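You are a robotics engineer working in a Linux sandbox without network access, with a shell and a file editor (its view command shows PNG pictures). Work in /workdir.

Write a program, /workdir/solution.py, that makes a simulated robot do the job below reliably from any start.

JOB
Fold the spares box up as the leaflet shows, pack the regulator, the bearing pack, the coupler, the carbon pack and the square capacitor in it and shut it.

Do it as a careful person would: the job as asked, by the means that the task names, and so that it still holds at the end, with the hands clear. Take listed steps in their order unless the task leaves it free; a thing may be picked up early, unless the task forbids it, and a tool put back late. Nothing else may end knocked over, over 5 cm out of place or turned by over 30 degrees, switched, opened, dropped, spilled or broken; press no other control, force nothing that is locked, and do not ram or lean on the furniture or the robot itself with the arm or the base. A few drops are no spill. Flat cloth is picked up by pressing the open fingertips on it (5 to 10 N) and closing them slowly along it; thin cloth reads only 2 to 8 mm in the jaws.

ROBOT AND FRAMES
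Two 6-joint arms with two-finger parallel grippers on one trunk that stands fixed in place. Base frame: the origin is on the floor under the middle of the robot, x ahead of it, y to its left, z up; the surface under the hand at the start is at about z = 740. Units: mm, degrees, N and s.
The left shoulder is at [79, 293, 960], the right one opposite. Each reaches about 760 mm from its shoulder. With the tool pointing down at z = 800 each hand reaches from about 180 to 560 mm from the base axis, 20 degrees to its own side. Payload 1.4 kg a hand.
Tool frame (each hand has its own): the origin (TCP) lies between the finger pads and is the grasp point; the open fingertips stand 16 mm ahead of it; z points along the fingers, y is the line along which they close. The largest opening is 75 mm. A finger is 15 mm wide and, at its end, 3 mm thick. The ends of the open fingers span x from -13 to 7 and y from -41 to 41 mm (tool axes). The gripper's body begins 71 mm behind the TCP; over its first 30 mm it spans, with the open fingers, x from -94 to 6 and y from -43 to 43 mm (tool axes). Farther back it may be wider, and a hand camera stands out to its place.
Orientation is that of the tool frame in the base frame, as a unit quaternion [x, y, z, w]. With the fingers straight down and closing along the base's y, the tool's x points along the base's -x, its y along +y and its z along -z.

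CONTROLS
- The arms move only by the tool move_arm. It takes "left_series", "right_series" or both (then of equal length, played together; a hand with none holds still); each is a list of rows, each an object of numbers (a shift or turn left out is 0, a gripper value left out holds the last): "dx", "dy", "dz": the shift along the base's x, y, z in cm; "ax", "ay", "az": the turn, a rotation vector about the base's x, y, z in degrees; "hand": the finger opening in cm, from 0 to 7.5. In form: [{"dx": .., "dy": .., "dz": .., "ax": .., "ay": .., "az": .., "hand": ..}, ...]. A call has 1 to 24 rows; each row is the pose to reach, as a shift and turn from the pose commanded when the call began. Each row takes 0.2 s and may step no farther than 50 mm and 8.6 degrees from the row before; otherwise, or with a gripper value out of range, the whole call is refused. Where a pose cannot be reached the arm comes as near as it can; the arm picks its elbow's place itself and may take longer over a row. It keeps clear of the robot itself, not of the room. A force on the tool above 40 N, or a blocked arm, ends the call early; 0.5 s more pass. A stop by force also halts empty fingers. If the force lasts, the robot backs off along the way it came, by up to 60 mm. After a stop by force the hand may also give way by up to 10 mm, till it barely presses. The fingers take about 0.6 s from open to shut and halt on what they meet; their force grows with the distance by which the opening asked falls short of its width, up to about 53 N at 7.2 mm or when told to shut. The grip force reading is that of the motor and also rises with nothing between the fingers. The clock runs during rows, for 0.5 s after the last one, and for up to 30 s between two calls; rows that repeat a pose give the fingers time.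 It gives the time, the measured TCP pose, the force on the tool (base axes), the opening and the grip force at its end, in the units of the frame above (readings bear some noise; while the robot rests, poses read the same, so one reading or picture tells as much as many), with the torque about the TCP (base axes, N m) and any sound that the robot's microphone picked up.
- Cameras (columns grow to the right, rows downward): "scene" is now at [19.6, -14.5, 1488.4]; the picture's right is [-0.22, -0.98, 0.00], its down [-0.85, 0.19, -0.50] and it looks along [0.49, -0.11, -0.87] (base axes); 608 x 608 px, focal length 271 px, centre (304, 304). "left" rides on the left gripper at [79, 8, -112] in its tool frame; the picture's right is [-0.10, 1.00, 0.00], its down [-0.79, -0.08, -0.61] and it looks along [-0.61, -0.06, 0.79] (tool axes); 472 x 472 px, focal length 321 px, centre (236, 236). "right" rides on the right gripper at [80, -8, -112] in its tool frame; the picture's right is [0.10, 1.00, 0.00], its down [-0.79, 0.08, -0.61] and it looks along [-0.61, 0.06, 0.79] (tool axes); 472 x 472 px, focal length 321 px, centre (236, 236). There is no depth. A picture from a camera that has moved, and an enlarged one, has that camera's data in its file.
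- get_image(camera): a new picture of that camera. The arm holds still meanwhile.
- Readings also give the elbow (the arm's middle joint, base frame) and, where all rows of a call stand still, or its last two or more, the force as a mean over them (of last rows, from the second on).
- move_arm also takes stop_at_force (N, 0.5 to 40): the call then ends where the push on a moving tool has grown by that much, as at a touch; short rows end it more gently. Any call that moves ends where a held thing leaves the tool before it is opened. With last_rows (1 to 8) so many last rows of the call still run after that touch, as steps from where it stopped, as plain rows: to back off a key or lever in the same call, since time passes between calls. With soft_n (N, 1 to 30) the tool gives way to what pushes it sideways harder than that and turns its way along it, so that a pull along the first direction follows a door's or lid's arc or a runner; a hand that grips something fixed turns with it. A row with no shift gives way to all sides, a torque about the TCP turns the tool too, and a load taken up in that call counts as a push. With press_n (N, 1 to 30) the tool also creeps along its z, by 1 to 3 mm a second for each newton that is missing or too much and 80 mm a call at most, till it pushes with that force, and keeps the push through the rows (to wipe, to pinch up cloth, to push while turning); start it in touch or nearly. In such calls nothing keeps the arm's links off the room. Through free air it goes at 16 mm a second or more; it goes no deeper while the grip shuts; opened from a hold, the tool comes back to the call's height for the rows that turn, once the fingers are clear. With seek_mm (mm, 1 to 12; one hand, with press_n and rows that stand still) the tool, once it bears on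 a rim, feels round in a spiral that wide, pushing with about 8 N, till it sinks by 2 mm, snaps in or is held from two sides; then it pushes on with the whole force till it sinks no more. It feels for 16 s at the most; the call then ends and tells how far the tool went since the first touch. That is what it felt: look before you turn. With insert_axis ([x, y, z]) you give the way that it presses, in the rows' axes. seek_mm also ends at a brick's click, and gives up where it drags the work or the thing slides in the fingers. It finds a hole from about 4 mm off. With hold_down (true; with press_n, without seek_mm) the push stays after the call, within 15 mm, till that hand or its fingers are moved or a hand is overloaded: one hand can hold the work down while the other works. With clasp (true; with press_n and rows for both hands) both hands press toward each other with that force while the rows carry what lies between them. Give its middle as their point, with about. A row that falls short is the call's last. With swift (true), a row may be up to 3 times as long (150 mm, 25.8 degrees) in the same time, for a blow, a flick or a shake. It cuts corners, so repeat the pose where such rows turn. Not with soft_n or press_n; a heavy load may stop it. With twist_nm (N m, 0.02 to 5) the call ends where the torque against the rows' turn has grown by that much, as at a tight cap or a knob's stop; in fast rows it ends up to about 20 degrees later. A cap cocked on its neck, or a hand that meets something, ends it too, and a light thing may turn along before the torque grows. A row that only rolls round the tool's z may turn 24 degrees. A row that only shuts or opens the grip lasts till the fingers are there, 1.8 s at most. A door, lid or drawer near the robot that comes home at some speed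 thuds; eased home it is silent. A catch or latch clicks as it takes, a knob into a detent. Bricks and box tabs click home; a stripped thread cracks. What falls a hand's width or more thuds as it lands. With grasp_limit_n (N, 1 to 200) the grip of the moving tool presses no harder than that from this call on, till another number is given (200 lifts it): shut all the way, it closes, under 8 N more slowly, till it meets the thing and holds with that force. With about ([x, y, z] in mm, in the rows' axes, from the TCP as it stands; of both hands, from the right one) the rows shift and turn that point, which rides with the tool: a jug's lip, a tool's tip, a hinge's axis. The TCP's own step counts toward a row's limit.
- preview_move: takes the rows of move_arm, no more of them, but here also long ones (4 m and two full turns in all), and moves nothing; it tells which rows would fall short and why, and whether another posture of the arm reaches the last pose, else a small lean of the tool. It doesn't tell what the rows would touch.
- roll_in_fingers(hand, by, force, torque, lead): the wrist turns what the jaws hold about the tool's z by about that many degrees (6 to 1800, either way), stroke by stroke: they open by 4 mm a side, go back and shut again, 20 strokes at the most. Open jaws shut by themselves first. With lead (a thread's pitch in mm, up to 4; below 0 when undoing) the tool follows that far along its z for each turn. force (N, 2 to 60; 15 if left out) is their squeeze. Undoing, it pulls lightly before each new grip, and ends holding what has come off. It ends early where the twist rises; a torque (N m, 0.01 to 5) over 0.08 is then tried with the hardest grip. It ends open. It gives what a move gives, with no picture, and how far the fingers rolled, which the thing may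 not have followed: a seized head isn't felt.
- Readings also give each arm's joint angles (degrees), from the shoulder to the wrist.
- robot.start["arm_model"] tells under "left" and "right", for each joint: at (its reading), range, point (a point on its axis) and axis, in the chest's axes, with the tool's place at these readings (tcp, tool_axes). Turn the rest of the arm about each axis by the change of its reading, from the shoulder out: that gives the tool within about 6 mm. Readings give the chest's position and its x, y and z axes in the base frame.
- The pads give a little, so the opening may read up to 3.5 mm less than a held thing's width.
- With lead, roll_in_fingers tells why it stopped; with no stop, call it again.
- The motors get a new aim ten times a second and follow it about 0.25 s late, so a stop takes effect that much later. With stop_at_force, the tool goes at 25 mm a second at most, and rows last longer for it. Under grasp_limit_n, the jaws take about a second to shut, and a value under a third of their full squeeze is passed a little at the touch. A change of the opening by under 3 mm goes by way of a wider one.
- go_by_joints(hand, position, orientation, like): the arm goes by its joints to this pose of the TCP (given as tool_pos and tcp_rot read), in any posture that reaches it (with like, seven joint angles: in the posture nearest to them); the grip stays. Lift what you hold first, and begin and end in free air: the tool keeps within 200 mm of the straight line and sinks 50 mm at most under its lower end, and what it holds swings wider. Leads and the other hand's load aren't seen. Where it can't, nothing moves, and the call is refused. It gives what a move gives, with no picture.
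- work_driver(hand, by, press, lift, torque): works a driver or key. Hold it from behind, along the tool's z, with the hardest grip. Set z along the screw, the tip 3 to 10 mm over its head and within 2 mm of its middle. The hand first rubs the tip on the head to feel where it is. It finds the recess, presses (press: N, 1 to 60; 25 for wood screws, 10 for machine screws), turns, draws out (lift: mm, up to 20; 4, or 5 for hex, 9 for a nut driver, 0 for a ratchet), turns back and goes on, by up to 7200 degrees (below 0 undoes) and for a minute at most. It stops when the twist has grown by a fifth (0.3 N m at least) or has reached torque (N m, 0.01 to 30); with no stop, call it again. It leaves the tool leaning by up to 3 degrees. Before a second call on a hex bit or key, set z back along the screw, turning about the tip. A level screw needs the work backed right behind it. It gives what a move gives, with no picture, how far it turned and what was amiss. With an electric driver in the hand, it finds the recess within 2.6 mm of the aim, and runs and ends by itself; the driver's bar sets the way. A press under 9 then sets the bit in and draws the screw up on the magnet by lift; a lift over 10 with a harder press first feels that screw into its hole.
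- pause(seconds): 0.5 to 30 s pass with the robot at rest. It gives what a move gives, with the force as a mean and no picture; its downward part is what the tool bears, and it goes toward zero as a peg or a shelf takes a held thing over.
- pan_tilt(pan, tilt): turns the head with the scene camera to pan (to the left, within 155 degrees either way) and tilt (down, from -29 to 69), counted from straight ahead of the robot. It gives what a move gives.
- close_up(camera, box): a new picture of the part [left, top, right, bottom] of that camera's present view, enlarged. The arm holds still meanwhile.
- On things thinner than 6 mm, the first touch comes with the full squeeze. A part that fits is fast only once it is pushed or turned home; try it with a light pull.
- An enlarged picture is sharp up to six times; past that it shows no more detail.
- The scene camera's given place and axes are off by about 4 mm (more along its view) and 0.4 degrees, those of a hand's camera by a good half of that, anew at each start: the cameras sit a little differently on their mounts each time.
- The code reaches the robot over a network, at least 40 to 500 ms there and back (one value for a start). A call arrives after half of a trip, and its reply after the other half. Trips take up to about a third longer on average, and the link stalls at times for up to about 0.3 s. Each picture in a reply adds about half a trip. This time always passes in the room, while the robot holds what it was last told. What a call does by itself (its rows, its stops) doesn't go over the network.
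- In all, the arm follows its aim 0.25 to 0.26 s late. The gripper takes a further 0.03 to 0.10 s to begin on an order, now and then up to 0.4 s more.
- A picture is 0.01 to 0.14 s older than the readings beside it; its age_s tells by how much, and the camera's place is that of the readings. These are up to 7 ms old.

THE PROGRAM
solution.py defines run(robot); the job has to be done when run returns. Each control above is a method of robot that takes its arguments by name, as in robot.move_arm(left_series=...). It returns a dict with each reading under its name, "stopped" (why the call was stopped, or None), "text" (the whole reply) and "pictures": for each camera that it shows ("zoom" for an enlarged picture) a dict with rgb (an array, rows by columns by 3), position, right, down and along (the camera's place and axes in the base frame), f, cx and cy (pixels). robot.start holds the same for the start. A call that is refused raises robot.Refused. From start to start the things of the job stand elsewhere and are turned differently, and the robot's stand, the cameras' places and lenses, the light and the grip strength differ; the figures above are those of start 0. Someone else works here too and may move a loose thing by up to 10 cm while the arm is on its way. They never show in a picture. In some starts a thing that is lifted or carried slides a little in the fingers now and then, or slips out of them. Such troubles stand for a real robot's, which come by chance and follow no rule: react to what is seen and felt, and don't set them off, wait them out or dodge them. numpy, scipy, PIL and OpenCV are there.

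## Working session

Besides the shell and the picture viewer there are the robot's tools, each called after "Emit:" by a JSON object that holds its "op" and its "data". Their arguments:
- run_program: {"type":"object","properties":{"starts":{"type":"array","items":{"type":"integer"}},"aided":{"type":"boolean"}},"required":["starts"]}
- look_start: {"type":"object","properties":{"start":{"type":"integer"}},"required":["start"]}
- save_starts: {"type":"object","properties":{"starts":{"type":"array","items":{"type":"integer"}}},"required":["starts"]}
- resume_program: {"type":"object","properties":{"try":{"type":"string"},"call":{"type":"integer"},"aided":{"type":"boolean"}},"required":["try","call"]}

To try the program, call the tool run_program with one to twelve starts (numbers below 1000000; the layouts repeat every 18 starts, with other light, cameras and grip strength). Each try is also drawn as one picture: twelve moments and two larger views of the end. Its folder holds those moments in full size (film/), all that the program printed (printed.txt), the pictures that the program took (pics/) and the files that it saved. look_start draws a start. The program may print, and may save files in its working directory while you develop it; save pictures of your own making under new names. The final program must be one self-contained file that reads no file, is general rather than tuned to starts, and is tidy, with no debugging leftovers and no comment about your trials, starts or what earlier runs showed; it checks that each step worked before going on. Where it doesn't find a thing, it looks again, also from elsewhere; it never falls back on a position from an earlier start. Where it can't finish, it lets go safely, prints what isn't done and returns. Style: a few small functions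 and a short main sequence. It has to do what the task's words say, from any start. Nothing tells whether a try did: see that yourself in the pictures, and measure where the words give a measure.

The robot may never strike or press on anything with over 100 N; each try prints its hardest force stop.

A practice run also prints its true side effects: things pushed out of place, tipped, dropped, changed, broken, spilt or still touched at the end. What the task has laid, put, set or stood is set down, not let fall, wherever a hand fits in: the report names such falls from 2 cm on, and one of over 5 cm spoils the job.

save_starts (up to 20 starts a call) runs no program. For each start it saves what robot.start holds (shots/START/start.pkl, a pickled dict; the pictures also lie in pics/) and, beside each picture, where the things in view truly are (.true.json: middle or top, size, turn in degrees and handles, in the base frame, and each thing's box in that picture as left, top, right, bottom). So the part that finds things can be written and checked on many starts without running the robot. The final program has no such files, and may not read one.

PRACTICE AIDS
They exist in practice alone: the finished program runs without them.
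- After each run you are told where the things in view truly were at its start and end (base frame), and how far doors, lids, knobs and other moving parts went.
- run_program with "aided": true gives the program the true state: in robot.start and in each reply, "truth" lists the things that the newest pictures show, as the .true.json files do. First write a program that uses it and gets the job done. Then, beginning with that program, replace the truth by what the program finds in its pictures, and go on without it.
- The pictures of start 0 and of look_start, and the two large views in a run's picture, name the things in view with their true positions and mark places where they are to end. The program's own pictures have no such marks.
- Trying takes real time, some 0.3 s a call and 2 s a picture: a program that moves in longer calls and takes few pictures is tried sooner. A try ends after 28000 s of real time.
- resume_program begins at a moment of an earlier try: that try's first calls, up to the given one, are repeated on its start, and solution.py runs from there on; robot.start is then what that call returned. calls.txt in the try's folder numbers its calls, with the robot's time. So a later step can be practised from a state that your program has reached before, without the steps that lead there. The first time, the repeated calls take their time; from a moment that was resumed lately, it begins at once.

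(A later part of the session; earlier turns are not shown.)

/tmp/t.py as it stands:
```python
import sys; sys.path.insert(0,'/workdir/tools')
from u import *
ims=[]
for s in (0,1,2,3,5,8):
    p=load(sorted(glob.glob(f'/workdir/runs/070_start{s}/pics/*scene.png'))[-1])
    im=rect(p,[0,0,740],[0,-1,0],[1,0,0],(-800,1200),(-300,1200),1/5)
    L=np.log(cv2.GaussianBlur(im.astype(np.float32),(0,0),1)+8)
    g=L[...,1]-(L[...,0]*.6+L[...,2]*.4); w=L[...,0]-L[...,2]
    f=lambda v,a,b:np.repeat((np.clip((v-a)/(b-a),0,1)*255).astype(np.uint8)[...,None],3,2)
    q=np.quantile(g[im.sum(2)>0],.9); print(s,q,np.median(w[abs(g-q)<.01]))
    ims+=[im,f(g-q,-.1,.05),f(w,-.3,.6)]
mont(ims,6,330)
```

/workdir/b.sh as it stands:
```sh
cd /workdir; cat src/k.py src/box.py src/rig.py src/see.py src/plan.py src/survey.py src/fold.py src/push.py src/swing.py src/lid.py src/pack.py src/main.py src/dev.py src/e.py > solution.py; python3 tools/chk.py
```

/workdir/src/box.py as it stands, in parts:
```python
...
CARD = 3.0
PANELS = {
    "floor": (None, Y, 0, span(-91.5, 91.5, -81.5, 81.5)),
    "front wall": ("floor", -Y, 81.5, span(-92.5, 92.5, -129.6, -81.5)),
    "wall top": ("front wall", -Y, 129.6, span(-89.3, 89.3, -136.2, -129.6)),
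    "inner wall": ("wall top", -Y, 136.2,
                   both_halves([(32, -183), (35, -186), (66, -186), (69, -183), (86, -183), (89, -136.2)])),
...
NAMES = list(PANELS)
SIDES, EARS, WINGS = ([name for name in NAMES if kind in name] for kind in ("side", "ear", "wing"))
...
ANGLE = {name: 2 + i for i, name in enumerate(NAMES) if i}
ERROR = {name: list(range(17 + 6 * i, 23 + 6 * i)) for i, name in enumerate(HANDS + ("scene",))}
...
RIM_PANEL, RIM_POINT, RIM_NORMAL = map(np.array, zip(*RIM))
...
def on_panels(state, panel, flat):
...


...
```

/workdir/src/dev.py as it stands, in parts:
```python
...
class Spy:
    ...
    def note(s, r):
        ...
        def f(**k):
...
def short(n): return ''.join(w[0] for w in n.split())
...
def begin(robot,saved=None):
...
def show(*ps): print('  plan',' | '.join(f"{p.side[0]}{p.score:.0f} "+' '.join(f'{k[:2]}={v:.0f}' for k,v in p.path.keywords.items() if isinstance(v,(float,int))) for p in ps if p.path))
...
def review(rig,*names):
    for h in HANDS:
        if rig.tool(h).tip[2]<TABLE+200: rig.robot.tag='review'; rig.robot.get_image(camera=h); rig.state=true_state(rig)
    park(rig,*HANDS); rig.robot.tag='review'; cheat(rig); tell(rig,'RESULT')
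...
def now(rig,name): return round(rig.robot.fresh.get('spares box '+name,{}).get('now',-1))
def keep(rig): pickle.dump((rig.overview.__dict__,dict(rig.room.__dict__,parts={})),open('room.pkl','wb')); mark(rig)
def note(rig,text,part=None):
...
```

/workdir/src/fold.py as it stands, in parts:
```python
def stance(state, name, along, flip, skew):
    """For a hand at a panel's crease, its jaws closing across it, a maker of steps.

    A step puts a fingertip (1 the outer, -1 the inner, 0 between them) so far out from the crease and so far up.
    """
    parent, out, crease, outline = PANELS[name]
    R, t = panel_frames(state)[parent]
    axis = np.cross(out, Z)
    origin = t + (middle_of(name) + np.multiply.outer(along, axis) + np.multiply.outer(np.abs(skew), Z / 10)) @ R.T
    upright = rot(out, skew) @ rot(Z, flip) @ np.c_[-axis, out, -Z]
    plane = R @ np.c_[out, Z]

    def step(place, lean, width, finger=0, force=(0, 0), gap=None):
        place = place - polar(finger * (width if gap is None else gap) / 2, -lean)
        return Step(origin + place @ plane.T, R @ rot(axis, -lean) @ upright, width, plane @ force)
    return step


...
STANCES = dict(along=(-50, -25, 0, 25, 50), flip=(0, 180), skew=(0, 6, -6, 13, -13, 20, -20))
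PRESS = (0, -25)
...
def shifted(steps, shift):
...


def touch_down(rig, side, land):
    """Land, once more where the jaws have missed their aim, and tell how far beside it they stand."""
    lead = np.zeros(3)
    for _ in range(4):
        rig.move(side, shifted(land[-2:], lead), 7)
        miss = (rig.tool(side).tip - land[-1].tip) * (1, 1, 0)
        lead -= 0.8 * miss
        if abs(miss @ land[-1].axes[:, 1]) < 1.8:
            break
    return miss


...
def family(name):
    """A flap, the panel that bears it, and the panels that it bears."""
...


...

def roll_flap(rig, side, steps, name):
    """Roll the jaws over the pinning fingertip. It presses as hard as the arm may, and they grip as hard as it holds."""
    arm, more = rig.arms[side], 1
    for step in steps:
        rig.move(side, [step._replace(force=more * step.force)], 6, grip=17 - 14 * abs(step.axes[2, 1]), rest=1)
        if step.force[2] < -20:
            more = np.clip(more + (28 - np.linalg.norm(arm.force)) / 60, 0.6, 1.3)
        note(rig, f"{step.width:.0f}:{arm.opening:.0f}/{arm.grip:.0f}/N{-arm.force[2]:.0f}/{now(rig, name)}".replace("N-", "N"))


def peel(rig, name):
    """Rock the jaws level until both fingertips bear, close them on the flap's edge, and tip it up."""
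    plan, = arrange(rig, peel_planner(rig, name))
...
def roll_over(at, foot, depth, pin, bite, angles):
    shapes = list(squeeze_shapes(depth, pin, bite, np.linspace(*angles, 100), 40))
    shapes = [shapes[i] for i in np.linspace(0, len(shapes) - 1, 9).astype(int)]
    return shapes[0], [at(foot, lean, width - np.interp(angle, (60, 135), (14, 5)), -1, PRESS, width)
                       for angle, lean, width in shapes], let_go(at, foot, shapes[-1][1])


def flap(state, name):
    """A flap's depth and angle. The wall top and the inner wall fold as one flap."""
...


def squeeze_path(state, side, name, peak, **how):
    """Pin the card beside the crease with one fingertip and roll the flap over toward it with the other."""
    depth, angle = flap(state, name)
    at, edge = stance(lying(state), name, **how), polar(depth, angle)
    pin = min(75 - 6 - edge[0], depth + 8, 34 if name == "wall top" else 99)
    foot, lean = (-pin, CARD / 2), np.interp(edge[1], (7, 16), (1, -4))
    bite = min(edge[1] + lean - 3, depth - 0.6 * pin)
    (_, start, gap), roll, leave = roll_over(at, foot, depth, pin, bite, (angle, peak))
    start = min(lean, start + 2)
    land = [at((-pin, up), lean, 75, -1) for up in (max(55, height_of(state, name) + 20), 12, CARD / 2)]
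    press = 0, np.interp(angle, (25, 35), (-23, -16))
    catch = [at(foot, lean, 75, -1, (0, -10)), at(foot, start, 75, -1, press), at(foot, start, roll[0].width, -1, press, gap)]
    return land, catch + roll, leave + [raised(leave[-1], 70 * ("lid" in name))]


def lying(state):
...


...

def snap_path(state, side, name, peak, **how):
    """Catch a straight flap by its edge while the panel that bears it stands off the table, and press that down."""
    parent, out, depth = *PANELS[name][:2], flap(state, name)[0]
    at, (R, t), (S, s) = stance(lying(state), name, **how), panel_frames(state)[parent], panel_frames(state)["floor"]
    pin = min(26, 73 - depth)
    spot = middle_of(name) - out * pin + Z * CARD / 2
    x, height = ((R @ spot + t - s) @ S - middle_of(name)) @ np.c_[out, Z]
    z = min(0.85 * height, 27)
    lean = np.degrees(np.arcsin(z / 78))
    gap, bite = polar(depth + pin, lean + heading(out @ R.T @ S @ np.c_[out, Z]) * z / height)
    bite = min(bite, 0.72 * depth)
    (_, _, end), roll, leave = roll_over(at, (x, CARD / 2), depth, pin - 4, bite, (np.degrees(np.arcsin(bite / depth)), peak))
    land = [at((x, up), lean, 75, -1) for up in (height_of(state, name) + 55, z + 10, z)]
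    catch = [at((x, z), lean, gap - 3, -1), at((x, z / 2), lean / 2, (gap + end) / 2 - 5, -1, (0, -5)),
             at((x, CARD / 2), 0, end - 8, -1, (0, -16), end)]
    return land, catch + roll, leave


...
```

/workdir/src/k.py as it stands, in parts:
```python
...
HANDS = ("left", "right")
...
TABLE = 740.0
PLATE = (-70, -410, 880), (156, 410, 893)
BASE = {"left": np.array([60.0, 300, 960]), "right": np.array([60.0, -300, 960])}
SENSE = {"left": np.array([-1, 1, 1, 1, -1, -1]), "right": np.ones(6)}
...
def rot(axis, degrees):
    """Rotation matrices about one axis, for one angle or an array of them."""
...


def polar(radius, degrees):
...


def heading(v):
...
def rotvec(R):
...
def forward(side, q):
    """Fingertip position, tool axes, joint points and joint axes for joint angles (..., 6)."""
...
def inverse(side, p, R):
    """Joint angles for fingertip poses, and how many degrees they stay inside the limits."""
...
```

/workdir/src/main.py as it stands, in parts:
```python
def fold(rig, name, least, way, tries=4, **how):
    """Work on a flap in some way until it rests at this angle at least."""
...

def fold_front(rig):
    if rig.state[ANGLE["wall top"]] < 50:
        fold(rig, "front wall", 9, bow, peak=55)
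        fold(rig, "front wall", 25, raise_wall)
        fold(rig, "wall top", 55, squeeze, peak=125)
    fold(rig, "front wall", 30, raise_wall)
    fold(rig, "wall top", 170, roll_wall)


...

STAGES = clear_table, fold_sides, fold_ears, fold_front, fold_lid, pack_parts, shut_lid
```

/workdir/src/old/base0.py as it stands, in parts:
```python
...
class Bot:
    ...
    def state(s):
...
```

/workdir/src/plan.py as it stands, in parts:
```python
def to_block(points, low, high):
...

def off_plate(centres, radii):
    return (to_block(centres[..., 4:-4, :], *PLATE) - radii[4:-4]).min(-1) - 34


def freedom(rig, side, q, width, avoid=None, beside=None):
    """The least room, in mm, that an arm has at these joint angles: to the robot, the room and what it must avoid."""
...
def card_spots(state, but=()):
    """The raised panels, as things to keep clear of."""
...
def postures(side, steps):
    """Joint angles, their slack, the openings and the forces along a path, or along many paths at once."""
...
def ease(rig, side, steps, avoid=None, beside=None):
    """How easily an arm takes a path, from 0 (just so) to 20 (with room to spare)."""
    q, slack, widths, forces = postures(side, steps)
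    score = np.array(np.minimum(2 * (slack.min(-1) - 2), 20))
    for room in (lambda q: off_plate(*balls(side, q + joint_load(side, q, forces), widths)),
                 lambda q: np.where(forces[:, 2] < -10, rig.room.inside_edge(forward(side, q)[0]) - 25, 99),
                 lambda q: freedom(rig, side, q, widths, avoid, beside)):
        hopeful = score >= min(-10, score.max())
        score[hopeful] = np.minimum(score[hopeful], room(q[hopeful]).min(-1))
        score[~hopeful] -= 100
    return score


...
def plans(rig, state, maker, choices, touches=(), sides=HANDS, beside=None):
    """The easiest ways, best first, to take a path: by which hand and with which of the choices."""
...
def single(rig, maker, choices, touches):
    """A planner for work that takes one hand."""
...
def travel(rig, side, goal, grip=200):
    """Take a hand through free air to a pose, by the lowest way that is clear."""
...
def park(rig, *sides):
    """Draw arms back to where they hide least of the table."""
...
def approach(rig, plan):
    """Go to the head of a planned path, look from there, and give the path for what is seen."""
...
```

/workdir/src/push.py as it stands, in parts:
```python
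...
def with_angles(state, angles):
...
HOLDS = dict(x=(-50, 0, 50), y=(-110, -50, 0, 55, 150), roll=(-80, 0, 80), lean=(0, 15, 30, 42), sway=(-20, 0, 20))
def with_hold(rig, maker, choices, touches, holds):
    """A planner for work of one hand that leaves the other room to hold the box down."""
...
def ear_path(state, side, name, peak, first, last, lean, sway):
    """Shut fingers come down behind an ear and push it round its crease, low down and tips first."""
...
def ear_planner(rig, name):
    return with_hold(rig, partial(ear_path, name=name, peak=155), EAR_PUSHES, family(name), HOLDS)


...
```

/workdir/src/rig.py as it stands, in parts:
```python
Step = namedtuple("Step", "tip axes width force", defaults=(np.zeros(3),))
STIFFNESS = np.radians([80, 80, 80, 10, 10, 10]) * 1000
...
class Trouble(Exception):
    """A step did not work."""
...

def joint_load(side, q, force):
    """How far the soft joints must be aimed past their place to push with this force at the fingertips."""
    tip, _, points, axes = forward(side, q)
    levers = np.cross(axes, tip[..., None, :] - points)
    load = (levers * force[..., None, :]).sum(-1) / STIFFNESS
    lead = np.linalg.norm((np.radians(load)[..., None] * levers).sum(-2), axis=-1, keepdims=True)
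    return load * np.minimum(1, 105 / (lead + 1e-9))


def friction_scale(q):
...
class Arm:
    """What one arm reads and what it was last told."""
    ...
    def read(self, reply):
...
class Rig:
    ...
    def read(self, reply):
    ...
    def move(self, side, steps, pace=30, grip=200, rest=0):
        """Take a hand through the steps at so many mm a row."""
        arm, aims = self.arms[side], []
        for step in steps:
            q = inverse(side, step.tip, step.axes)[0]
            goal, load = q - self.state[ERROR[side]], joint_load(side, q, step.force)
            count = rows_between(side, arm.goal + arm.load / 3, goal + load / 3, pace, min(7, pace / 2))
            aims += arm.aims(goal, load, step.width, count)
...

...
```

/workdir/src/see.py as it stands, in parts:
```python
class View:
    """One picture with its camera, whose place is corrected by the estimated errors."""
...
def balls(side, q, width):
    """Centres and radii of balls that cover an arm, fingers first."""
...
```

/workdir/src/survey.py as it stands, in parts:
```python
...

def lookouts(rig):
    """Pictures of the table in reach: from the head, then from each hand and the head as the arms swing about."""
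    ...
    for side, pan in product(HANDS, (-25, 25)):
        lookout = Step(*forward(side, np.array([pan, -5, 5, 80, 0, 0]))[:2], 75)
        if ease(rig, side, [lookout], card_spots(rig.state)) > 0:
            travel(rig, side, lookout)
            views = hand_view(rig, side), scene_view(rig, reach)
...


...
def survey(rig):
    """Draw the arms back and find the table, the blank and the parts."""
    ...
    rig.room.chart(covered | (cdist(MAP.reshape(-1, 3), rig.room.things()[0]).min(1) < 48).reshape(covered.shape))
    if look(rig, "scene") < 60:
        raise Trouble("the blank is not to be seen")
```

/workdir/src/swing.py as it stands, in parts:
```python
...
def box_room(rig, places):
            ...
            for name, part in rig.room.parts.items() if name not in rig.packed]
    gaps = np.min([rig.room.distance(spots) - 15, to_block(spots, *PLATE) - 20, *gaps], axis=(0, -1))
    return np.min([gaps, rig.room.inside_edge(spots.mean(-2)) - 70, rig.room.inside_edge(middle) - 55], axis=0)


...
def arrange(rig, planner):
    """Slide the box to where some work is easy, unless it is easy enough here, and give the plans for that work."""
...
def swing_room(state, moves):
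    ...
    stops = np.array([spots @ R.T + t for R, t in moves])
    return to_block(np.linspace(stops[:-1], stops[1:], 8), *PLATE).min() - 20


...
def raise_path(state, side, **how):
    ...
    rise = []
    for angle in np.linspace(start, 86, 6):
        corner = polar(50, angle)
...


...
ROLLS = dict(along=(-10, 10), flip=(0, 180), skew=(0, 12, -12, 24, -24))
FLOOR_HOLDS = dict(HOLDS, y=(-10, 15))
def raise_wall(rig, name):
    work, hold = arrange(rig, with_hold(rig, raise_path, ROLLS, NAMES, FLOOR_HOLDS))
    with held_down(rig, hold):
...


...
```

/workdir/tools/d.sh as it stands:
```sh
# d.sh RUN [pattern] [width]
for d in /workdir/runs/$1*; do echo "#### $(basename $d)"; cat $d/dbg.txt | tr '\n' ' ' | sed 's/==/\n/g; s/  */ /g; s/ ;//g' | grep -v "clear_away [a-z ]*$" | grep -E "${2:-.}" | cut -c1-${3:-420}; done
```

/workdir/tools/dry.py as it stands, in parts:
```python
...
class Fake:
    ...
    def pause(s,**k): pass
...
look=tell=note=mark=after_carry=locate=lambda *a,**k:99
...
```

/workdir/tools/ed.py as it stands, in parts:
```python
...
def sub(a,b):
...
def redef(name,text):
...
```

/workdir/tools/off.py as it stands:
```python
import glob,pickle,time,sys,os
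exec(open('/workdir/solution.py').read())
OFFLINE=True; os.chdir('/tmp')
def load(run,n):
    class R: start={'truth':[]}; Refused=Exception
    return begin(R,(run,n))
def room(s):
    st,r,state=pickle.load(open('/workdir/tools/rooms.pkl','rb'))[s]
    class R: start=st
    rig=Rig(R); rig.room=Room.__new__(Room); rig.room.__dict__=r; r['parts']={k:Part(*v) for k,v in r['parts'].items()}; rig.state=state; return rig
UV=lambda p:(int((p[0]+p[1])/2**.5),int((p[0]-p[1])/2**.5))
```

View /workdir/view/a.png

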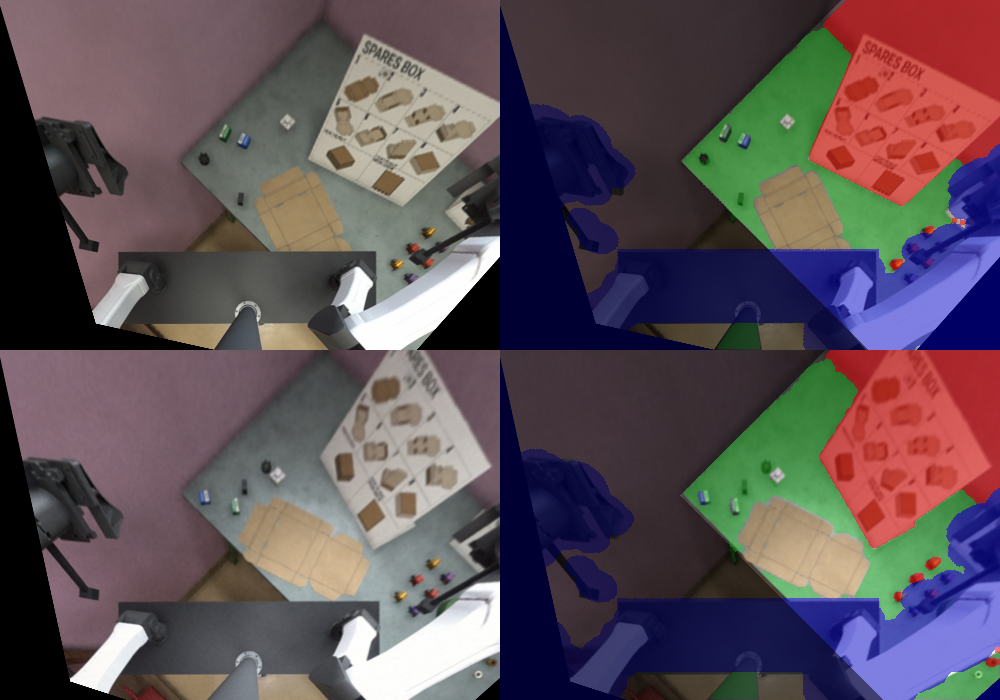

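```bash
cd /workdir; cat > /tmp/s.py <<'EOF'
exec(open('/workdir/tools/off.py').read())
a=sys.argv[1:]; run=glob.glob(f'/workdir/runs/{a[0]}*')[0]
for l in open(run+'/log.jsonl'):
    d=json.loads(l); F={t['name']:t for t in d.get('truth',[])}
    if int(a[1])<=d['n']<=int(a[2]) and 'left_tool_pos' in d:
        s=np.array(d['state']); b=F.get('spares box',{}); o=''
        for h in HANDS:
            arm=Arm(h,d); tip,R=forward(h,arm.q+s[ERROR[h]])[:2]; gt,gR=forward(h,np.array(d['arms'][h]['goal'])+s[ERROR[h]])[:2]
            if tip[2]<850: o+=f"{h[0]} tip{tip.round()} dp{(tip-gt).round()} dr{rotvec(R@gR.T).round()} w{arm.opening:.0f} g{arm.grip:.0f} F{arm.force.round()} M{arm.moment[2]:.1f}"
        print(d['n'],s[:3].round(),np.round(b.get('centre',[0,0])[:2]),b.get('yaw'),b.get('tilt'),o)
EOF
cp /tmp/s.py tools/s.py; python3 tools/s.py 076_start0 308 339 | grep tip; python3 tools/s.py 076_start12 336 342| grep tip;  python3 tools/s.py 076_start12 399 414| grep tip
```

```text
308 [ 318. -208.  106.] [ 318. -208.] 106.0 0 r tip[315. -98. 824.] dp[0. 7. 3.] dr[1. 0. 0.] w45 g0 F[-6. -8.  1.] M0.1
310 [ 318. -208.  106.] [ 318. -212.] 106.0 0 r tip[ 321. -115.  760.] dp[ 5. -1.  1.] dr[-1. -1.  0.] w15 g1 F[0. 2. 0.] M-0.1
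311 [ 318. -208.  106.] [ 335. -235.] 49.0 1 r tip[ 416. -184.  762.] dp[  2. -16.   2.] dr[-3.  0.  6.] w5 g34 F[ 4. -3.  6.] M1.2
312 [ 325. -200.   35.] [ 335. -235.] 49.0 1 r tip[ 415. -170.  811.] dp[ -1.  -3. -10.] dr[-1.  2.  0.] w40 g0 F[ 0. -1. -5.] M0.1
316 [ 335. -235.   49.] [ 335. -235.] 49.0 1 r tip[ 401. -163.  824.] dp[5. 2. 2.] dr[ 1.  0. -0.] w45 g0 F[-9. -4.  1.] M0.1
318 [ 335. -235.   49.] [ 335. -235.] 49.0 1 r tip[ 399. -166.  762.] dp[ 4. -0.  2.] dr[-0.  0. -0.] w15 g0 F[-3. -2.  4.] M0.1
319 [ 335. -235.   49.] [ 353. -214.] 50.0 2 r tip[ 413. -145.  763.] dp[ -7. -17.   4.] dr[-3.  1.  7.] w5 g33 F[ 0. -6.  6.] M1.3
320 [ 345. -180.   35.] [ 355. -211.] 50.0 2 r tip[ 419. -130.  809.] dp[ -3.  -3. -13.] dr[-1.  3.  0.] w40 g0 F[ 0. -1. -5.] M0.1
324 [ 355. -211.   50.] [ 355. -211.] 50.0 2 r tip[ 422. -134.  826.] dp[6. 5. 4.] dr[ 1. -1.  0.] w45 g0 F[-11.  -4.   1.] M0.1
326 [ 355. -211.   50.] [ 355. -211.] 50.0 2 r tip[ 422. -145.  763.] dp[ 8. -3.  4.] dr[-1. -0. -1.] w16 g0 F[3. 2. 2.] M-0.1
327 [ 355. -211.   50.] [ 347. -224.] 47.0 3 r tip[ 415. -160.  762.] dp[  8. -19.   2.] dr[-3. -0.  8.] w9 g34 F[10. -4.  6.] M1.6
328 [ 325. -180.   25.] [ 348. -224.] 47.0 3 r tip[ 408. -143.  810.] dp[ -2.  -2. -11.] dr[-1.  2.  0.] w40 g0 F[-0. -2. -6.] M0.1
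332 [ 348. -224.   47.] [ 348. -224.] 47.0 3 r tip[ 415. -153.  827.] dp[4. 4. 5.] dr[1. 0. 0.] w45 g0 F[-10.  -4.   1.] M0.1
334 [ 348. -224.   47.] [ 348. -224.] 47.0 3 r tip[ 417. -162.  764.] dp[ 7. -4.  4.] dr[-0. -0. -1.] w15 g0 F[-2. -1.  3.] M0.1
335 [ 348. -224.   47.] [ 337. -240.] 43.0 5 r tip[ 407. -181.  766.] dp[ 19. -20.   6.] dr[-3. -3.  6.] w8 g34 F[ 8. -3.  7.] M1.5
336 [ 305. -200.   25.] [ 338. -241.] 43.0 2 r tip[ 386. -164.  809.] dp[ -4.  -3. -12.] dr[-1.  3. -0.] w40 g0 F[ 0. -1. -5.] M0.1
336 [ 363. -142.  134.] [ 363. -142.] 134.0 0 r tip[ 429. -213.  822.] dp[-5.  3.  1.] dr[ 1.  1. -0.] w45 g0 F[-10.  -3.   0.] M-0.1
338 [ 363. -142.  134.] [ 360. -139.] 135.0 0 r tip[ 424. -210.  757.] dp[-3. -2. -3.] dr[-0.  0. -0.] w15 g0 F[ 6.  1. -2.] M0.1
339 [ 363. -142.  134.] [359. -97.] -156.0 0 r tip[444. -63. 758.] dp[-4. -1. -2.] dr[-0.  1. -1.] w2 g29 F[1. 0. 4.] M-0.1
340 [ 365. -100.  205.] [359. -97.] -156.0 0 r tip[450. -60. 814.] dp[-0.  1. -8.] dr[-0.  0.  0.] w40 g0 F[ 1.  1. -4.] M-0.1
399 [ 371. -106.  204.] [ 371. -106.] -156.0 0 r tip[ 278. -141.  822.] dp[-2.  5.  1.] dr[ 1.  0. -0.] w45 g0 F[ 1. -1.  5.] M0.1
401 [ 371. -106.  204.] [ 371. -106.] -156.0 0 r tip[ 284. -143.  760.] dp[-3.  0.  0.] dr[-0.  1.  0.] w15 g0 F[-6. -3.  3.] M-0.1
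402 [ 371. -106.  204.] [ 359. -103.] -164.0 0 r tip[ 273. -125.  760.] dp[-4. -1.  1.] dr[-0.  1.  1.] w2 g28 F[ 2. -2.  8.] M0.1
403 [ 365. -100.  195.] [ 359. -103.] -164.0 0 r tip[ 276. -123.  819.] dp[ 1.  1. -3.] dr[-0. -0. -0.] w40 g0 F[ 1. -0. -5.] M0.1
408 [ 359. -103.  196.] [ 359. -103.] -164.0 0 r tip[448. -73. 820.] dp[-3.  4. -1.] dr[ 1.  1. -0.] w45 g0 F[-8. -7.  0.] M-0.1
410 [ 359. -103.  196.] [ 359. -103.] -164.0 0 r tip[446. -78. 759.] dp[-1.  0. -1.] dr[0. 0. 0.] w15 g0 F[ 7.  4. -2.] M0.0
411 [ 359. -103.  196.] [ 360. -138.] 167.0 0 r tip[ 450. -160.  757.] dp[-3.  3. -2.] dr[-0.  1.  1.] w2 g29 F[9. 5. 4.] M0.2
412 [ 365. -140.  165.] [ 360. -138.] 167.0 0 r tip[ 452. -162.  813.] dp[-3.  2. -9.] dr[-0.  1.  1.] w40 g0 F[-0.  0. -5.] M0.1
```

```bash
cd /workdir; cat > /tmp/s.py <<'EOF'
exec(open('/workdir/tools/off.py').read())
for run,n,name,side,k in [('076_start0',261,'right front ear','left',(-80,0,24,-22)),('076_start0',276,'left back ear','right',(0,140,-14,0)),('076_start0',292,'left front ear','right',(80,-110,24,0)),('076_start0',339,'right back ear','left',(0,-140,24,-22)),('076_start0',392,'right back ear','left',(0,-140,24,-22)),
  ('076_start12',283,'left back ear','right',(-80,110,0,0)),('076_start12',306,'left front ear','right',(-30,-55,12,22)),('076_start12',321,'right front ear','left',(-80,0,24,-22)),('076_start12',344,'right back ear','right',(80,0,0,22))]:
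    rig=load(run,n); st=rig.state; path=ear_path(st,side,name,155,*map(np.float64,k))[1]
    q,_,w,_=postures(side,path); c,r=balls(side,q,w); spots=on_panels(st,RIM_PANEL,RIM_POINT); sp=spots[(RIM_PANEL==NAMES.index(PANELS[name][0]))&(spots[:,2]>750)]
    g=(np.linalg.norm(c[:,:,None]-sp,axis=-1).min(-1)-r); e=[]
    for i,a in enumerate(np.linspace(st[ANGLE[name]]-22,155,9)):
        S=on_panels(with_angles(st,{name:a}),RIM_PANEL,RIM_POINT)[RIM_PANEL==NAMES.index(name)]; e.append((np.linalg.norm(c[i,:,None]-S,axis=-1).min(-1)-r).min())
    B=rot(Z,-st[2])
    print(short(name),k,g.min(1).round(),g.argmin(1)[-3:],np.round(e),'z',(B@path[-1].axes[:,2]).round(1),'x',(B@path[-1].axes[:,0]).round(1))
EOF
python3 /tmp/s.py
```

```text
rfe (-80, 0, 24, -22) [45. 45. 44. 42. 39. 32. 29. 22. 18.] [4 8 8] [-3. -2.  2.  6.  8.  8. -1.  0.  4.] z [-0.4  0.3 -0.8] x [ 0.9  0.4 -0.3]
lbe (0, 140, -14, 0) [29. 28. 21. 13.  5. 13. 13. 10. 10.] [6 6 6] [ 5. -5. -3. -0. -4.  0.  0.  2.  4.] z [ 0.1  0.2 -1. ] x [ 1.  -0.3  0. ]
lfe (80, -110, 24, 0) [31. 27. 39. 30. 32. 24. 15. 24. 13.] [5 5 5] [-7. -8. -5.  3.  1.  5.  2. -9. -2.] z [-0.1 -0.4 -0.9] x [ 0.7  0.6 -0.4]
rbe (0, -140, 24, -22) [ 41.  40.  37.  28.  12.  -3.  -5.  -8. -14.] [11  7  7] [  3.   4.   6.  10.   9.  -8. -15. -12. -11.] z [-0.4 -0.3 -0.8] x [-0.9 -0.1  0.5]
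rbe (0, -140, 24, -22) [28. 24. 17. 16. 12.  9.  4. -2. -9.] [7 6 6] [  6.   0.   1.  -3.  -6.  -8. -10. -10. -14.] z [-0.2 -0.5 -0.8] x [-1.  -0.1  0.3]
lbe (-80, 110, 0, 0) [41. 41. 40. 39. 35. 24. 14. 20. 15.] [4 6 4] [-8. -9. -1. -1.  1.  3.  2.  4.  6.] z [ 0.  0. -1.] x [ 0.7 -0.7  0. ]
lfe (-30, -55, 12, 22) [ 8. 10. 10. 11. 13. 14. 15. 17. 15.] [5 5 5] [-7. -5. -5. -5. -6. -6. -4. -0.  6.] z [ 0.3 -0.3 -0.9] x [-0.1  0.9 -0.4]
rfe (-80, 0, 24, -22) [45. 45. 44. 42. 40. 35. 30. 25. 18.] [4 8 8] [-4. -3.  1.  5.  8.  8.  5. -0.  4.] z [-0.3  0.4 -0.8] x [ 0.9  0.4 -0.2]
rbe (80, 0, 0, 22) [44. 45. 44. 43. 40. 38. 40. 34. 27.] [3 3 3] [-2. -2. -1.  1.  4.  5.  3.  5.  6.] z [ 0.  -0.4 -0.9] x [ 0.9 -0.4  0.2]
```

```bash
cd /workdir
cat > /tmp/e1.py <<'EOF'
exec(open('/workdir/tools/ed.py').read())
sub('''def off_plate(centres, radii):''','''def to_robot(points):
    return np.minimum(to_block(points, *PLATE), np.linalg.norm(points[..., :2], axis=-1) - TRUNK)


def off_plate(centres, radii):''')
sub("PLATE = (-70, -410, 880), (156, 410, 893)\n","PLATE, TRUNK = ((-70, -410, 880), (156, 410, 893)), 85\n")
sub("to_block(spots, *PLATE) - 20","to_robot(spots) - 20")
sub("to_block(np.linspace(stops[:-1], stops[1:], 8), *PLATE).min()","to_robot(np.linspace(stops[:-1], stops[1:], 8)).min()")
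sub("EAR_PUSHES, family(name), HOLDS","EAR_PUSHES, [name], HOLDS")
sub("rot(out, skew) @ rot(Z, flip) @","rot(Z, flip) @ rot(out, skew) @")
redef('snap_path','''
def snap_path(state, side, name, peak, **how):
    """Lower the raised front wall by a fingertip, catch the edge beyond it with the other finger, and press it flat."""
    at, raised_to = stance(lying(state), name, **how), state[ANGLE["front wall"]]
    pin = lambda slope, up=0: polar(29, slope) + (-48, CARD / 2 + up)
    land = [at(place, 10, 75, -1) for place in (pin(raised_to, 75), pin(raised_to, 5), pin(raised_to), pin(24))]
    catch = [at(pin(slope), 0.42 * slope, gap - 6, -1, (0, -press), gap) for slope, press, gap in ((24, 4, 62), (12, 12, 58), (0, 20, 55))]
    _, roll, leave = roll_over(at, pin(0), flap(state, name)[0], 19, 38, (50, peak))
    return land, catch + roll, leave
''')
redef('squeeze','''
def squeeze(rig, name, peak, maker=squeeze_path):
    choices = STANCES if name in SIDES else dict(STANCES, along=(-12, 12))
    plan, = arrange(rig, single(rig, partial(maker, name=name, peak=peak), choices, NAMES if "lid" in name else family(name)))
    land, roll, leave = approach(rig, plan)
    shift = touch_down(rig, plan.side, land)
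    roll_flap(rig, plan.side, shifted(roll, shift), name)
    rig.robot.pause(seconds=8)
    rig.move(plan.side, shifted(leave, shift), 20)
''')
sub('''    lead = np.zeros(3)
    for _ in range(4):
        rig.move(side, shifted(land[-2:], lead), 7)''','''    lead = np.zeros(3)
    for first in (1, -2, -2, -2):
        rig.move(side, shifted(land[first:], lead), 7)''')
sub("grip=17 - 14 * abs(step.axes[2, 1]), rest=1)","grip=GRIP(abs(step.axes[2, 1])), rest=1)")
sub("(28 - np.linalg.norm(arm.force))","(28 - 10 * abs(step.axes[2, 1]) - np.linalg.norm(arm.force))")
sub("for angle in np.linspace(start, 86, 6):","for angle in np.linspace(start, 86 if top > 30 else 72, 6):")
sub('''    work, hold = arrange(rig, with_hold(rig, raise_path, ROLLS, NAMES, FLOOR_HOLDS))''',
'''    choices = ROLLS if flap(rig.state, "wall top")[1] > 30 else dict(ROLLS, skew=(0, 6, -12, -24))
    work, hold = arrange(rig, with_hold(rig, raise_path, choices, NAMES, FLOOR_HOLDS))''')
redef('fold_front','''
def snap(rig, name):
    fold(rig, "front wall", 28, raise_wall)
    squeeze(rig, name, 125, snap_path)


def fold_front(rig):
    if rig.state[ANGLE["wall top"]] < 20:
        fold(rig, "front wall", 9, bow, peak=55)
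    fold(rig, "wall top", 20, snap)
    fold(rig, "wall top", 58, squeeze, tries=6, peak=130)
    fold(rig, "front wall", 30, raise_wall)
    fold(rig, "wall top", 170, roll_wall)
''')
sub('''    if look(rig, "scene") < 60:
        raise Trouble("the blank is not to be seen")''','''    if look(rig, "scene") < 60:
        raise Trouble("the blank is not to be seen")


def calibrate(rig):
    """Let each hand look at the blank from afar and from close by, to learn how far it is from where it reads."""
    for side in HANDS:
        travel(rig, side, lookout(side, heading(rig.state[:3] - BASE[side])))
        look(rig, side)
        for rolls in ((-60, -30), (30, 60)):
            approach(rig, plans(rig, rig.state, hold_path, dict(HOLDS, y=(-110, -50), roll=rolls), sides=[side])[0])
        park(rig, side)
        note(rig, rig.state[ERROR[side]])''')
sub('''def lookouts(rig):''','''def lookout(side, pan):
    return Step(*forward(side, np.array([pan, -10, 15, 45, 0, 0]))[:2], 75)


def lookouts(rig):''')
sub('''        lookout = Step(*forward(side, np.array([pan, -5, 5, 80, 0, 0]))[:2], 75)
        if ease(rig, side, [lookout], card_spots(rig.state)) > 0:
            travel(rig, side, lookout)''','''        if ease(rig, side, [lookout(side, pan)], card_spots(rig.state)) > 0:
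            travel(rig, side, lookout(side, pan))''')
sub("STAGES = clear_table,","STAGES = calibrate, clear_table,")
sub("rig.robot.get_image(camera=h); rig.state","View(rig,h,rig.robot.get_image(camera=h)['pictures'][h]); rig.state")
EOF
python3 /tmp/e1.py
cat > tools/r.sh <<'EOF'
# r.sh RUN CALL STAGE LAST [extra python] : set up a resume
d=$(ls -d /workdir/runs/$1* | head -1); c=$(python3 - <<E
import json
c=None
for l in open('$d/log.jsonl'):
    d=json.loads(l)
    if d['n']<=$2 and d.get('clock'): c=d['clock']
print(c)
E
)
sed -i '/^SAVED/,$d' /workdir/src/e.py; echo "SAVED=('$(basename $d)',$2,$3); LAST=$4" >> /workdir/src/e.py; echo "$5" >> /workdir/src/e.py; sh /workdir/b.sh; grep "^ *$2\b" $d/calls.txt | cut -c1-80; echo clock $c
EOF
cat > src/e.py <<'EOF'
def run(robot):
    import traceback, contextlib
    saved=SAVED if robot.start.get('clock',9)>1 else None
    rig=begin(robot,saved); msg='DONE'
    with open('dbg.txt','w',buffering=1) as f, contextlib.redirect_stdout(f):
      try:
        if not saved: survey(rig); keep(rig)
        for g in STAGES[saved[2] if saved else 0:LAST]: g(rig)
      except Exception as e: msg='END %r %s'%(e,[(f.name,f.lineno) for f in traceback.extract_tb(e.__traceback__)][-3:]); print(msg)
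    print(msg,'cpu %.0f'%_t.process_time())
GRIP=lambda s:17
SAVED=None; LAST=9
EOF
sh tools/r.sh 076_start12 175 2 3; python3 tools/dry.py 0 12 2>&1 | cut -c1-400
```

```text
175 323.8 s close_up
clock 323.5
## 0 clear:sc l20l20@12 >125>135>115>55>35>15>35>15>-15>-5>-15>-5pack:r r16r20@43 pack:cp l12l20@43[40, 0, 10] cpu 70 sim 1322
## 12 clear:cp l18l20@22 >165>195>205>145>155>155>165>195>135>145>145pack:r r19r20@43 pack:c r14r20@55[0, 20, 10] pack:sc l18l20@43 >155cpu 59 sim 1373
```

Emit:
{"op": "resume_program", "data": {"try": "076_start12", "call": 175, "aided": true}}

```text
start 12: the program ran to its end; ended at 572 s after 117 calls; force stops 0; side effects: none; picture: runs/077_start12/film.png
truly, at the start (base frame, mm): spares box middle [421.0, -156.0, 741.0], turned 153.0 degrees; regulator middle [669.0, -109.0, 756.0], turned -48.0 degrees; spares box inside top [420.0, -157.0, 743.0], turned 153.0 degrees; bearing pack middle [592.0, 174.0, 749.0], turned 11.0 degrees; coupler middle [712.0, -67.0, 750.0], turned 134.0 degrees; carbon pack middle [556.0, 54.0, 750.0], turned 9.0 degrees; square capacitor middle [629.0, 18.0, 757.0], turned -178.0 degrees; spares box back wall middle [373.0, -250.0, 741.0], turned to -0.0 degrees (shut 90.0, open 0.0); spares box left back ear middle [476.0, -302.0, 741.0], turned to 0.0 degrees (shut 90.0, open 0.0); spares box lid middle [327.0, -339.0, 741.0], turned to 0.0 degrees (shut 90.0, open 0.0); spares box right back ear middle [270.0, -197.0, 741.0], turned to 0.0 degrees (shut 90.0, open 0.0); spares box left side middle [524.0, -209.0, 741.0], turned to 0.0 degrees (shut 90.0, open 0.0); spares box right side middle [318.0, -103.0, 741.0], turned to 0.0 degrees (shut 90.0, open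 0.0); spares box left lid wing middle [419.0, -390.0, 741.0], turned to 0.0 degrees (shut 90.0, open 0.0); spares box right lid wing middle [232.0, -294.0, 741.0], turned to 0.0 degrees (shut 90.0, open 0.0); spares box front wall middle [469.0, -62.0, 741.0], turned to -0.0 degrees (shut 90.0, open 0.0)
truly, at the end (base frame, mm): spares box middle [397.0, -144.0, 741.0], turned 155.0 degrees; regulator middle [669.0, -109.0, 756.0], turned -48.0 degrees; spares box inside top [396.0, -145.0, 743.0], turned 155.0 degrees; bearing pack middle [592.0, 174.0, 749.0], turned 11.0 degrees; coupler middle [712.0, -67.0, 750.0], turned 134.0 degrees; carbon pack middle [560.0, 99.0, 750.0], turned -8.0 degrees; square capacitor middle [629.0, 18.0, 757.0], turned -178.0 degrees; spares box lid flap middle [271.0, -418.0, 741.0], turned to 0.0 degrees (shut 90.0, open 0.0); yellow pole coil middle [207.0, -580.0, 755.0], turned -140.0 degrees; blue pole coil middle [152.0, -635.0, 755.0], turned -129.0 degrees; spares box lid middle [311.0, -331.0, 742.0], turned to -0.1 degrees (shut 90.0, open 0.0); spares box right lid wing middle [214.0, -290.0, 742.0], turned to 0.0 degrees (shut 90.0, open 0.0); red pole coil middle [270.0, -643.0, 755.0], turned -144.0 degrees; spares box left lid wing middle [405.0, -378.0, 742.0], turned to 0.0 degrees (shut 90.0, open 0.0); red pole coil middle [214.0, -698.0, 755.0], turned -127.0 degrees; spares box right back ear middle [265.0, -199.0, 765.0], turned to -7.2 degrees (shut 90.0, open 0.0)
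truly, parts that move: spares box back wall turns from 90 (shut) to 0 (open) degrees: -0 at the start, -0 to 0.2 on the way, 0 at the end; spares box left back ear turns from 90 (shut) to 0 (open) degrees: 0 at the start, -18.5 to 0.3 on the way, -4.9 at the end; spares box lid turns from 90 (shut) to 0 (open) degrees: 0 at the start, -0.1 to 0 on the way, -0.1 at the end; spares box right back ear turns from 90 (shut) to 0 (open) degrees: 0 at the start, -21.7 to 0.1 on the way, -7.2 at the end; spares box left side turns from 90 (shut) to 0 (open) degrees: 0 at the start, 0 to 142.7 on the way, 85 at the end; spares box right side turns from 90 (shut) to 0 (open) degrees: 0 at the start, 0 to 143.9 on the way, 84.8 at the end; spares box left lid wing turns from 90 (shut) to 0 (open) degrees: 0 at the start, 0 to 0 on the way, 0 at the end; spares box right lid wing turns from 90 (shut) to 0 (open) degrees: 0 at the start, 0 to 0 on the way, 0 at the end
DONE cpu 4
```

```bash
cd /workdir; sh tools/d.sh 077
```

```text
#### 077_start12
 
 [175] squeeze left side plan r20 pe=146 al=0 fl=180 sk=0 75:75/0/N9/21 75:75/0/N24/21 56:71/15/N22/22 56:72/15/N29/20 55:70/14/N25/26 54:64/9/N22/33 53:55/8/N20/39 52:54/5/N18/44 50:53/1/N19/49 48:51/4/N16/43 47:50/2/N16/48 LEFT TOOL 45:46/0/N0/23 [198] RESULT box [407, -148, 154] rbe=-7 
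 [198] squeeze left side plan r20 pe=146 al=0 fl=180 sk=0 75:75/0/N12/22 75:75/0/N27/22 56:70/15/N22/23 56:70/15/N28/22 56:69/14/N27/27 54:67/15/N26/35 53:61/9/N23/41 51:55/6/N22/46 50:52/7/N21/51 48:51/2/N20/56 47:50/0/N18/62 45:45/0/N18/56 [221] RESULT box [398, -145, 155] 
 [221] squeeze left side plan r20 pe=146 al=0 fl=180 sk=0 75:75/0/N13/31 75:75/0/N22/31 57:63/8/N19/32 57:58/6/N27/32 56:56/0/N25/38 54:56/0/N26/43 52:53/0/N24/53 50:50/0/N24/62 48:49/0/N22/66 46:46/0/N22/75 44:46/0/N20/79 42:42/0/N20/87 [244] RESULT box [396, -144, 155] 
 [244] squeeze left side plan r20 pe=146 al=0 fl=180 sk=0 75:75/0/N13/50 75:75/0/N17/50 60:60/1/N18/62 60:59/0/N26/64 56:55/0/N27/74 52:52/0/N24/84 47:48/0/N26/92 42:45/0/N25/100 35:36/0/N24/114 28:28/0/N24/126 23:25/0/N24/132 19:19/4/N21/136 [269] RESULT box [397, -144, 155] 
 [269] squeeze left side plan r20 pe=146 al=0 fl=180 sk=0 75:75/0/N12/81 75:74/0/N18/86 67:67/0/N19/94 67:67/0/N26/95 63:63/0/N25/101 59:59/0/N26/108 54:53/0/N25/116 49:50/0/N22/120 43:43/0/N24/130 38:39/0/N25/135 34:35/3/N21/138 30:30/3/N16/142 [292] RESULT box [397, -144, 155] 
```

```bash
cd /workdir; python3 tools/t.py 077_start12 178 191 right ls | cut -c1-130; echo; python3 tools/t.py 076_start12 179 190 right ls| cut -c1-130; echo;  python3 tools/t.py 076_start12 84 92 left rs| cut -c1-130 | head -1; python3 tools/t.py 076_start12 84 92 right rs| cut -c1-130
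```

```text
179 out[49.5  7.3] in[-25.3   3.1] lean-3.2/-4.0 sk-0/-0 w75 g0 F[ 0  1 -5] M-0.2 dp[-1  1  1] a=21.4 par=None 0
180 out[47.4  7.1] in[-27.1   2.6] lean-3.4/-4.0 sk-1/-0 w75 g0 F[-4  4 -9] M-0.4 dp[-2 -2  1] a=21.4 par=None 0
181 out[44.9  3.2] in[-29.6  -0.6] lean-2.9/-4.0 sk-0/-0 w75 g0 F[ -2   2 -24] M-0.8 dp[-4  0 -3] a=21.4 par=None 0
182 out[40.4  2.8] in[-30.7  -0.5] lean-2.6/-4.0 sk-1/-0 w71 g15 F[ -6   5 -22] M-0.6 dp[-5 -1 -3] a=21.6 par=None 0
183 out[41.  -2.1] in[-30.4  -4.1] lean-1.6/-3.4 sk0/-0 w72 g15 F[  1  -3 -29] M-0.5 dp[-4  2 -7] a=20.4 par=None 0
184 out[38.8  4.9] in[-31.4  -0.7] lean-4.6/-7.5 sk-2/-0 w70 g14 F[ -7   2 -25] M-0.8 dp[-5 -1 -4] a=25.7 par=None 0
185 out[36.8 10.4] in[-26.8  -0.6] lean-9.8/-11.7 sk-2/-0 w64 g9 F[ -6   2 -22] M-0.6 dp[-3 -1 -4] a=33.1 par=None 0
186 out[35.1 14.6] in[-17.5  -0.1] lean-15.7/-16.7 sk-2/-0 w55 g8 F[ -7   3 -20] M-0.5 dp[ 2 -2 -4] a=39.1 par=None 0
187 out[33.2 18.2] in[-17.7  -0.1] lean-19.8/-20.9 sk-2/-0 w54 g5 F[ -7   4 -18] M-0.6 dp[ 2 -1 -4] a=43.9 par=None 0
188 out[30.7 21.6] in[-18.   -0.1] lean-24.0/-25.2 sk-2/-0 w53 g1 F[ -7   4 -19] M-0.6 dp[ 3 -1 -4] a=49.3 par=None 0
189 out[30.7 25.3] in[-13.2  -0.1] lean-30.0/-30.3 sk-2/-0 w51 g4 F[ -8   3 -16] M-0.3 dp[ 5 -1 -5] a=43.4 par=None 0
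190 out[28.2 28.3] in[-13.3   0.2] lean-34.1/-34.6 sk-1/-0 w50 g2 F[ -7   3 -16] M-0.4 dp[ 6 -1 -4] a=48.1 par=None 0
191 out[33.  34.3] in[-0.6  5.5] lean-40.7/-39.8 sk-2/-0 w44 g6 F[ 1  1 -3] M-0.2 dp[12 -5  0] a=47.5 par=None 0

179 out[48.4  8.9] in[-26.4   4.8] lean-3.2/-4.0 sk-0/-0 w75 g0 F[ 0  1 -5] M-0.3 dp[-3  0  3] a=21.4 par=None 0
180 out[52.2  9.9] in[-22.5   5. ] lean-3.8/-4.0 sk-0/-0 w75 g0 F[ 2  0 -6] M-0.3 dp[-1 -1  3] a=21.4 par=None 0
181 out[49.5  7.8] in[-25.    3.4] lean-3.4/-4.0 sk-1/-0 w75 g0 F[  4  -3 -15] M-0.5 dp[-3 -2  1] a=21.4 par=None 0
182 out[48.8  5.4] in[-25.8   1.9] lean-2.6/-4.0 sk-0/-0 w75 g0 F[  2  -4 -26] M-0.7 dp[-3 -2  0] a=21.4 par=None 0
183 out[41.9  5.4] in[-26.4   2.2] lean-2.7/-4.0 sk-1/-0 w68 g14 F[ -3   2 -23] M-0.4 dp[-5 -2  0] a=22.7 par=None 0
184 out[40.2 -0.8] in[-28.4  -2.5] lean-1.4/-3.4 sk0/-0 w69 g15 F[  0  -2 -29] M-0.5 dp[-7  1 -5] a=21.7 par=None 0
185 out[39.1  6.2] in[-28.6   1. ] lean-4.4/-7.5 sk-2/-0 w68 g10 F[ -8   5 -25] M-0.9 dp[-7 -1 -2] a=26.7 par=None 0
186 out[37.5 11.2] in[-28.3   1. ] lean-8.8/-11.7 sk-2/-0 w67 g12 F[ -7   3 -24] M-0.8 dp[-6 -1 -2] a=33.5 par=None 0
187 out[34.9 16.7] in[-27.4   1.2] lean-13.9/-16.7 sk-1/-0 w64 g8 F[ -6   3 -22] M-0.7 dp[-6 -1 -2] a=41.4 par=None 0
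188 out[33.1 19.7] in[-19.4   1.3] lean-19.3/-20.9 sk-2/-0 w56 g7 F[ -5   3 -21] M-0.6 dp[-2 -1 -3] a=45.9 par=None 0
189 out[31.1 22.5] in[-17.4   1.2] lean-23.7/-25.1 sk-2/-0 w53 g3 F[ -5   3 -20] M-0.6 dp[-1 -1 -3] a=50.4 par=None 0
190 out[30.5 24.6] in[-11.6   1.3] lean-28.9/-30.3 sk-1/0 w48 g0 F[ -5   3 -17] M-0.4 dp[ 0 -2 -4] a=22.9 par=None 0

84 out[241.5 359.8] in[223.7 359.4] lean51.6/51.8 sk22/22 w39 g0 F[ 1 -1 -1] M-0.2 dp[ 5  1 -3] a=30.5 par=None 0
84 out[48.9  9.1] in[-25.5   3.7] lean-4.1/-4.0 sk-0/0 w75 g0 F[ 1  1 -6] M0.1 dp[ 1 -2  2] a=30.5 par=None 0
85 out[48.9  7.8] in[-25.4   3. ] lean-3.7/-4.0 sk-0/0 w74 g0 F[  1  -2 -12] M-0.3 dp[0 0 1] a=30.5 par=None 0
86 out[47.9  6.9] in[-26.3   1.9] lean-3.8/-4.0 sk-0/0 w74 g0 F[ -2   0 -24] M-0.7 dp[-1 -1  0] a=30.5 par=None 0
87 out[42.6  5.7] in[-26.2   1.8] lean-3.2/-4.0 sk-0/0 w69 g16 F[ -4   5 -25] M-0.8 dp[-1 -1  0] a=30.5 par=None 0
88 out[42.7  5.7] in[-26.1   2. ] lean-3.1/-3.4 sk-0/0 w69 g16 F[  1  -3 -23] M-0.6 dp[-1 -1  0] a=30.6 par=None 0
89 out[41.3  9. ] in[-26.2   1.6] lean-6.3/-7.8 sk-1/0 w68 g16 F[ -6   4 -29] M-0.9 dp[-1 -1 -1] a=36.0 par=None 0
90 out[33.8 13. ] in[-25.8   1.7] lean-10.8/-12.1 sk-1/0 w61 g4 F[ -6   4 -28] M-0.7 dp[-4 -1 -1] a=53.7 par=None 0
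91 out[25.3 14.4] in[-25.7   1.8] lean-13.9/-16.4 sk-1/0 w52 g0 F[ -7   4 -27] M-1.0 dp[-6 -1 -3] a=68.4 par=None 0
92 out[20.6 17.8] in[-25.7   2. ] lean-18.9/-21.5 sk-1/0 w49 g0 F[ -5   4 -27] M-0.9 dp[-7 -1 -3] a=77.1 par=None 0
```

```bash
cd /workdir
cat > /tmp/e1.py <<'EOF'
exec(open('/workdir/tools/ed.py').read())
redef('joint_load','''
def joint_load(side, q, force):
    """How far the soft joints must be aimed past their place for a force at the fingertips, and the share of it that they manage."""
    tip, _, points, axes = forward(side, q)
    levers = np.cross(axes, tip[..., None, :] - points)
    load = (levers * force[..., None, :]).sum(-1) / STIFFNESS
    share = 105 / np.maximum(105, np.linalg.norm((np.radians(load)[..., None] * levers).sum(-2), axis=-1))
    return load * share[..., None], share
''')
sub("joint_load(side, q, step.force)\n","joint_load(side, q, step.force)[0]\n")
sub("q + joint_load(side, q, forces), widths","q + joint_load(side, q, forces)[0], widths")
sub('''                 lambda q: freedom(rig, side, q, widths, avoid, beside)):''','''                 lambda q: 50 * joint_load(side, q, forces)[1] - 30,
                 lambda q: freedom(rig, side, q, widths, avoid, beside)):''')
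redef('roll_flap','''
def roll_flap(rig, side, steps, name):
    """Roll the jaws over the pinning fingertip. It presses as hard as the arm may, and they grip as hard as it holds."""
    arm, more = rig.arms[side], 1
    for step in steps:
        force, tilt = more * step.force, abs(step.axes[2, 1])
        press = -force[2] * joint_load(side, inverse(side, step.tip, step.axes)[0], force)[1]
        hard = step.force[2] < -20
        rig.move(side, [step._replace(force=force)], 6, grip=press * np.interp(tilt, (0.05, 0.25), (0.68, 0.5)) if hard else 18, rest=1)
        more = np.clip(more + hard * (29 - 8 * tilt - np.linalg.norm(arm.force)) / 60, 0.6, 1.25)
        note(rig, f"{arm.opening:.0f}/{arm.grip:.0f}/P{press:.0f}N{-arm.force[2]:.0f}/{now(rig, name)}".replace("N-", "N"))
''')
sub('''    return shapes[0], [at(foot, lean, width - np.interp(angle, (60, 135), (14, 5)), -1, PRESS, width)
''','''    return shapes[0], [at(foot, lean, width - np.interp(angle, (60, 135), (14, 5)), -1, PRESS if angles[0] < 36 else (0, -18), width)
''')
sub("foot, lean = (-pin, CARD / 2), np.interp(edge[1], (7, 16), (1, -4))","foot, lean = (-pin, CARD / 2), np.interp(angle, (28, 40), (-0.5, -4))")
EOF
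python3 /tmp/e1.py; sh b.sh; python3 - <<'EOF'
exec(open('/workdir/tools/off.py').read())
rig=load('076_start12',175)
for p in plans(rig,rig.state,partial(squeeze_path,name='left side',peak=146),STANCES,family('left side'))[::3]: show(p)
EOF
```

```text
  plan r9 pe=146 al=50 fl=180 sk=6
  plan r8 pe=146 al=0 fl=180 sk=0
  plan l-517 pe=146 al=-25 fl=180 sk=20
  plan l-520 pe=146 al=-25 fl=180 sk=13
```

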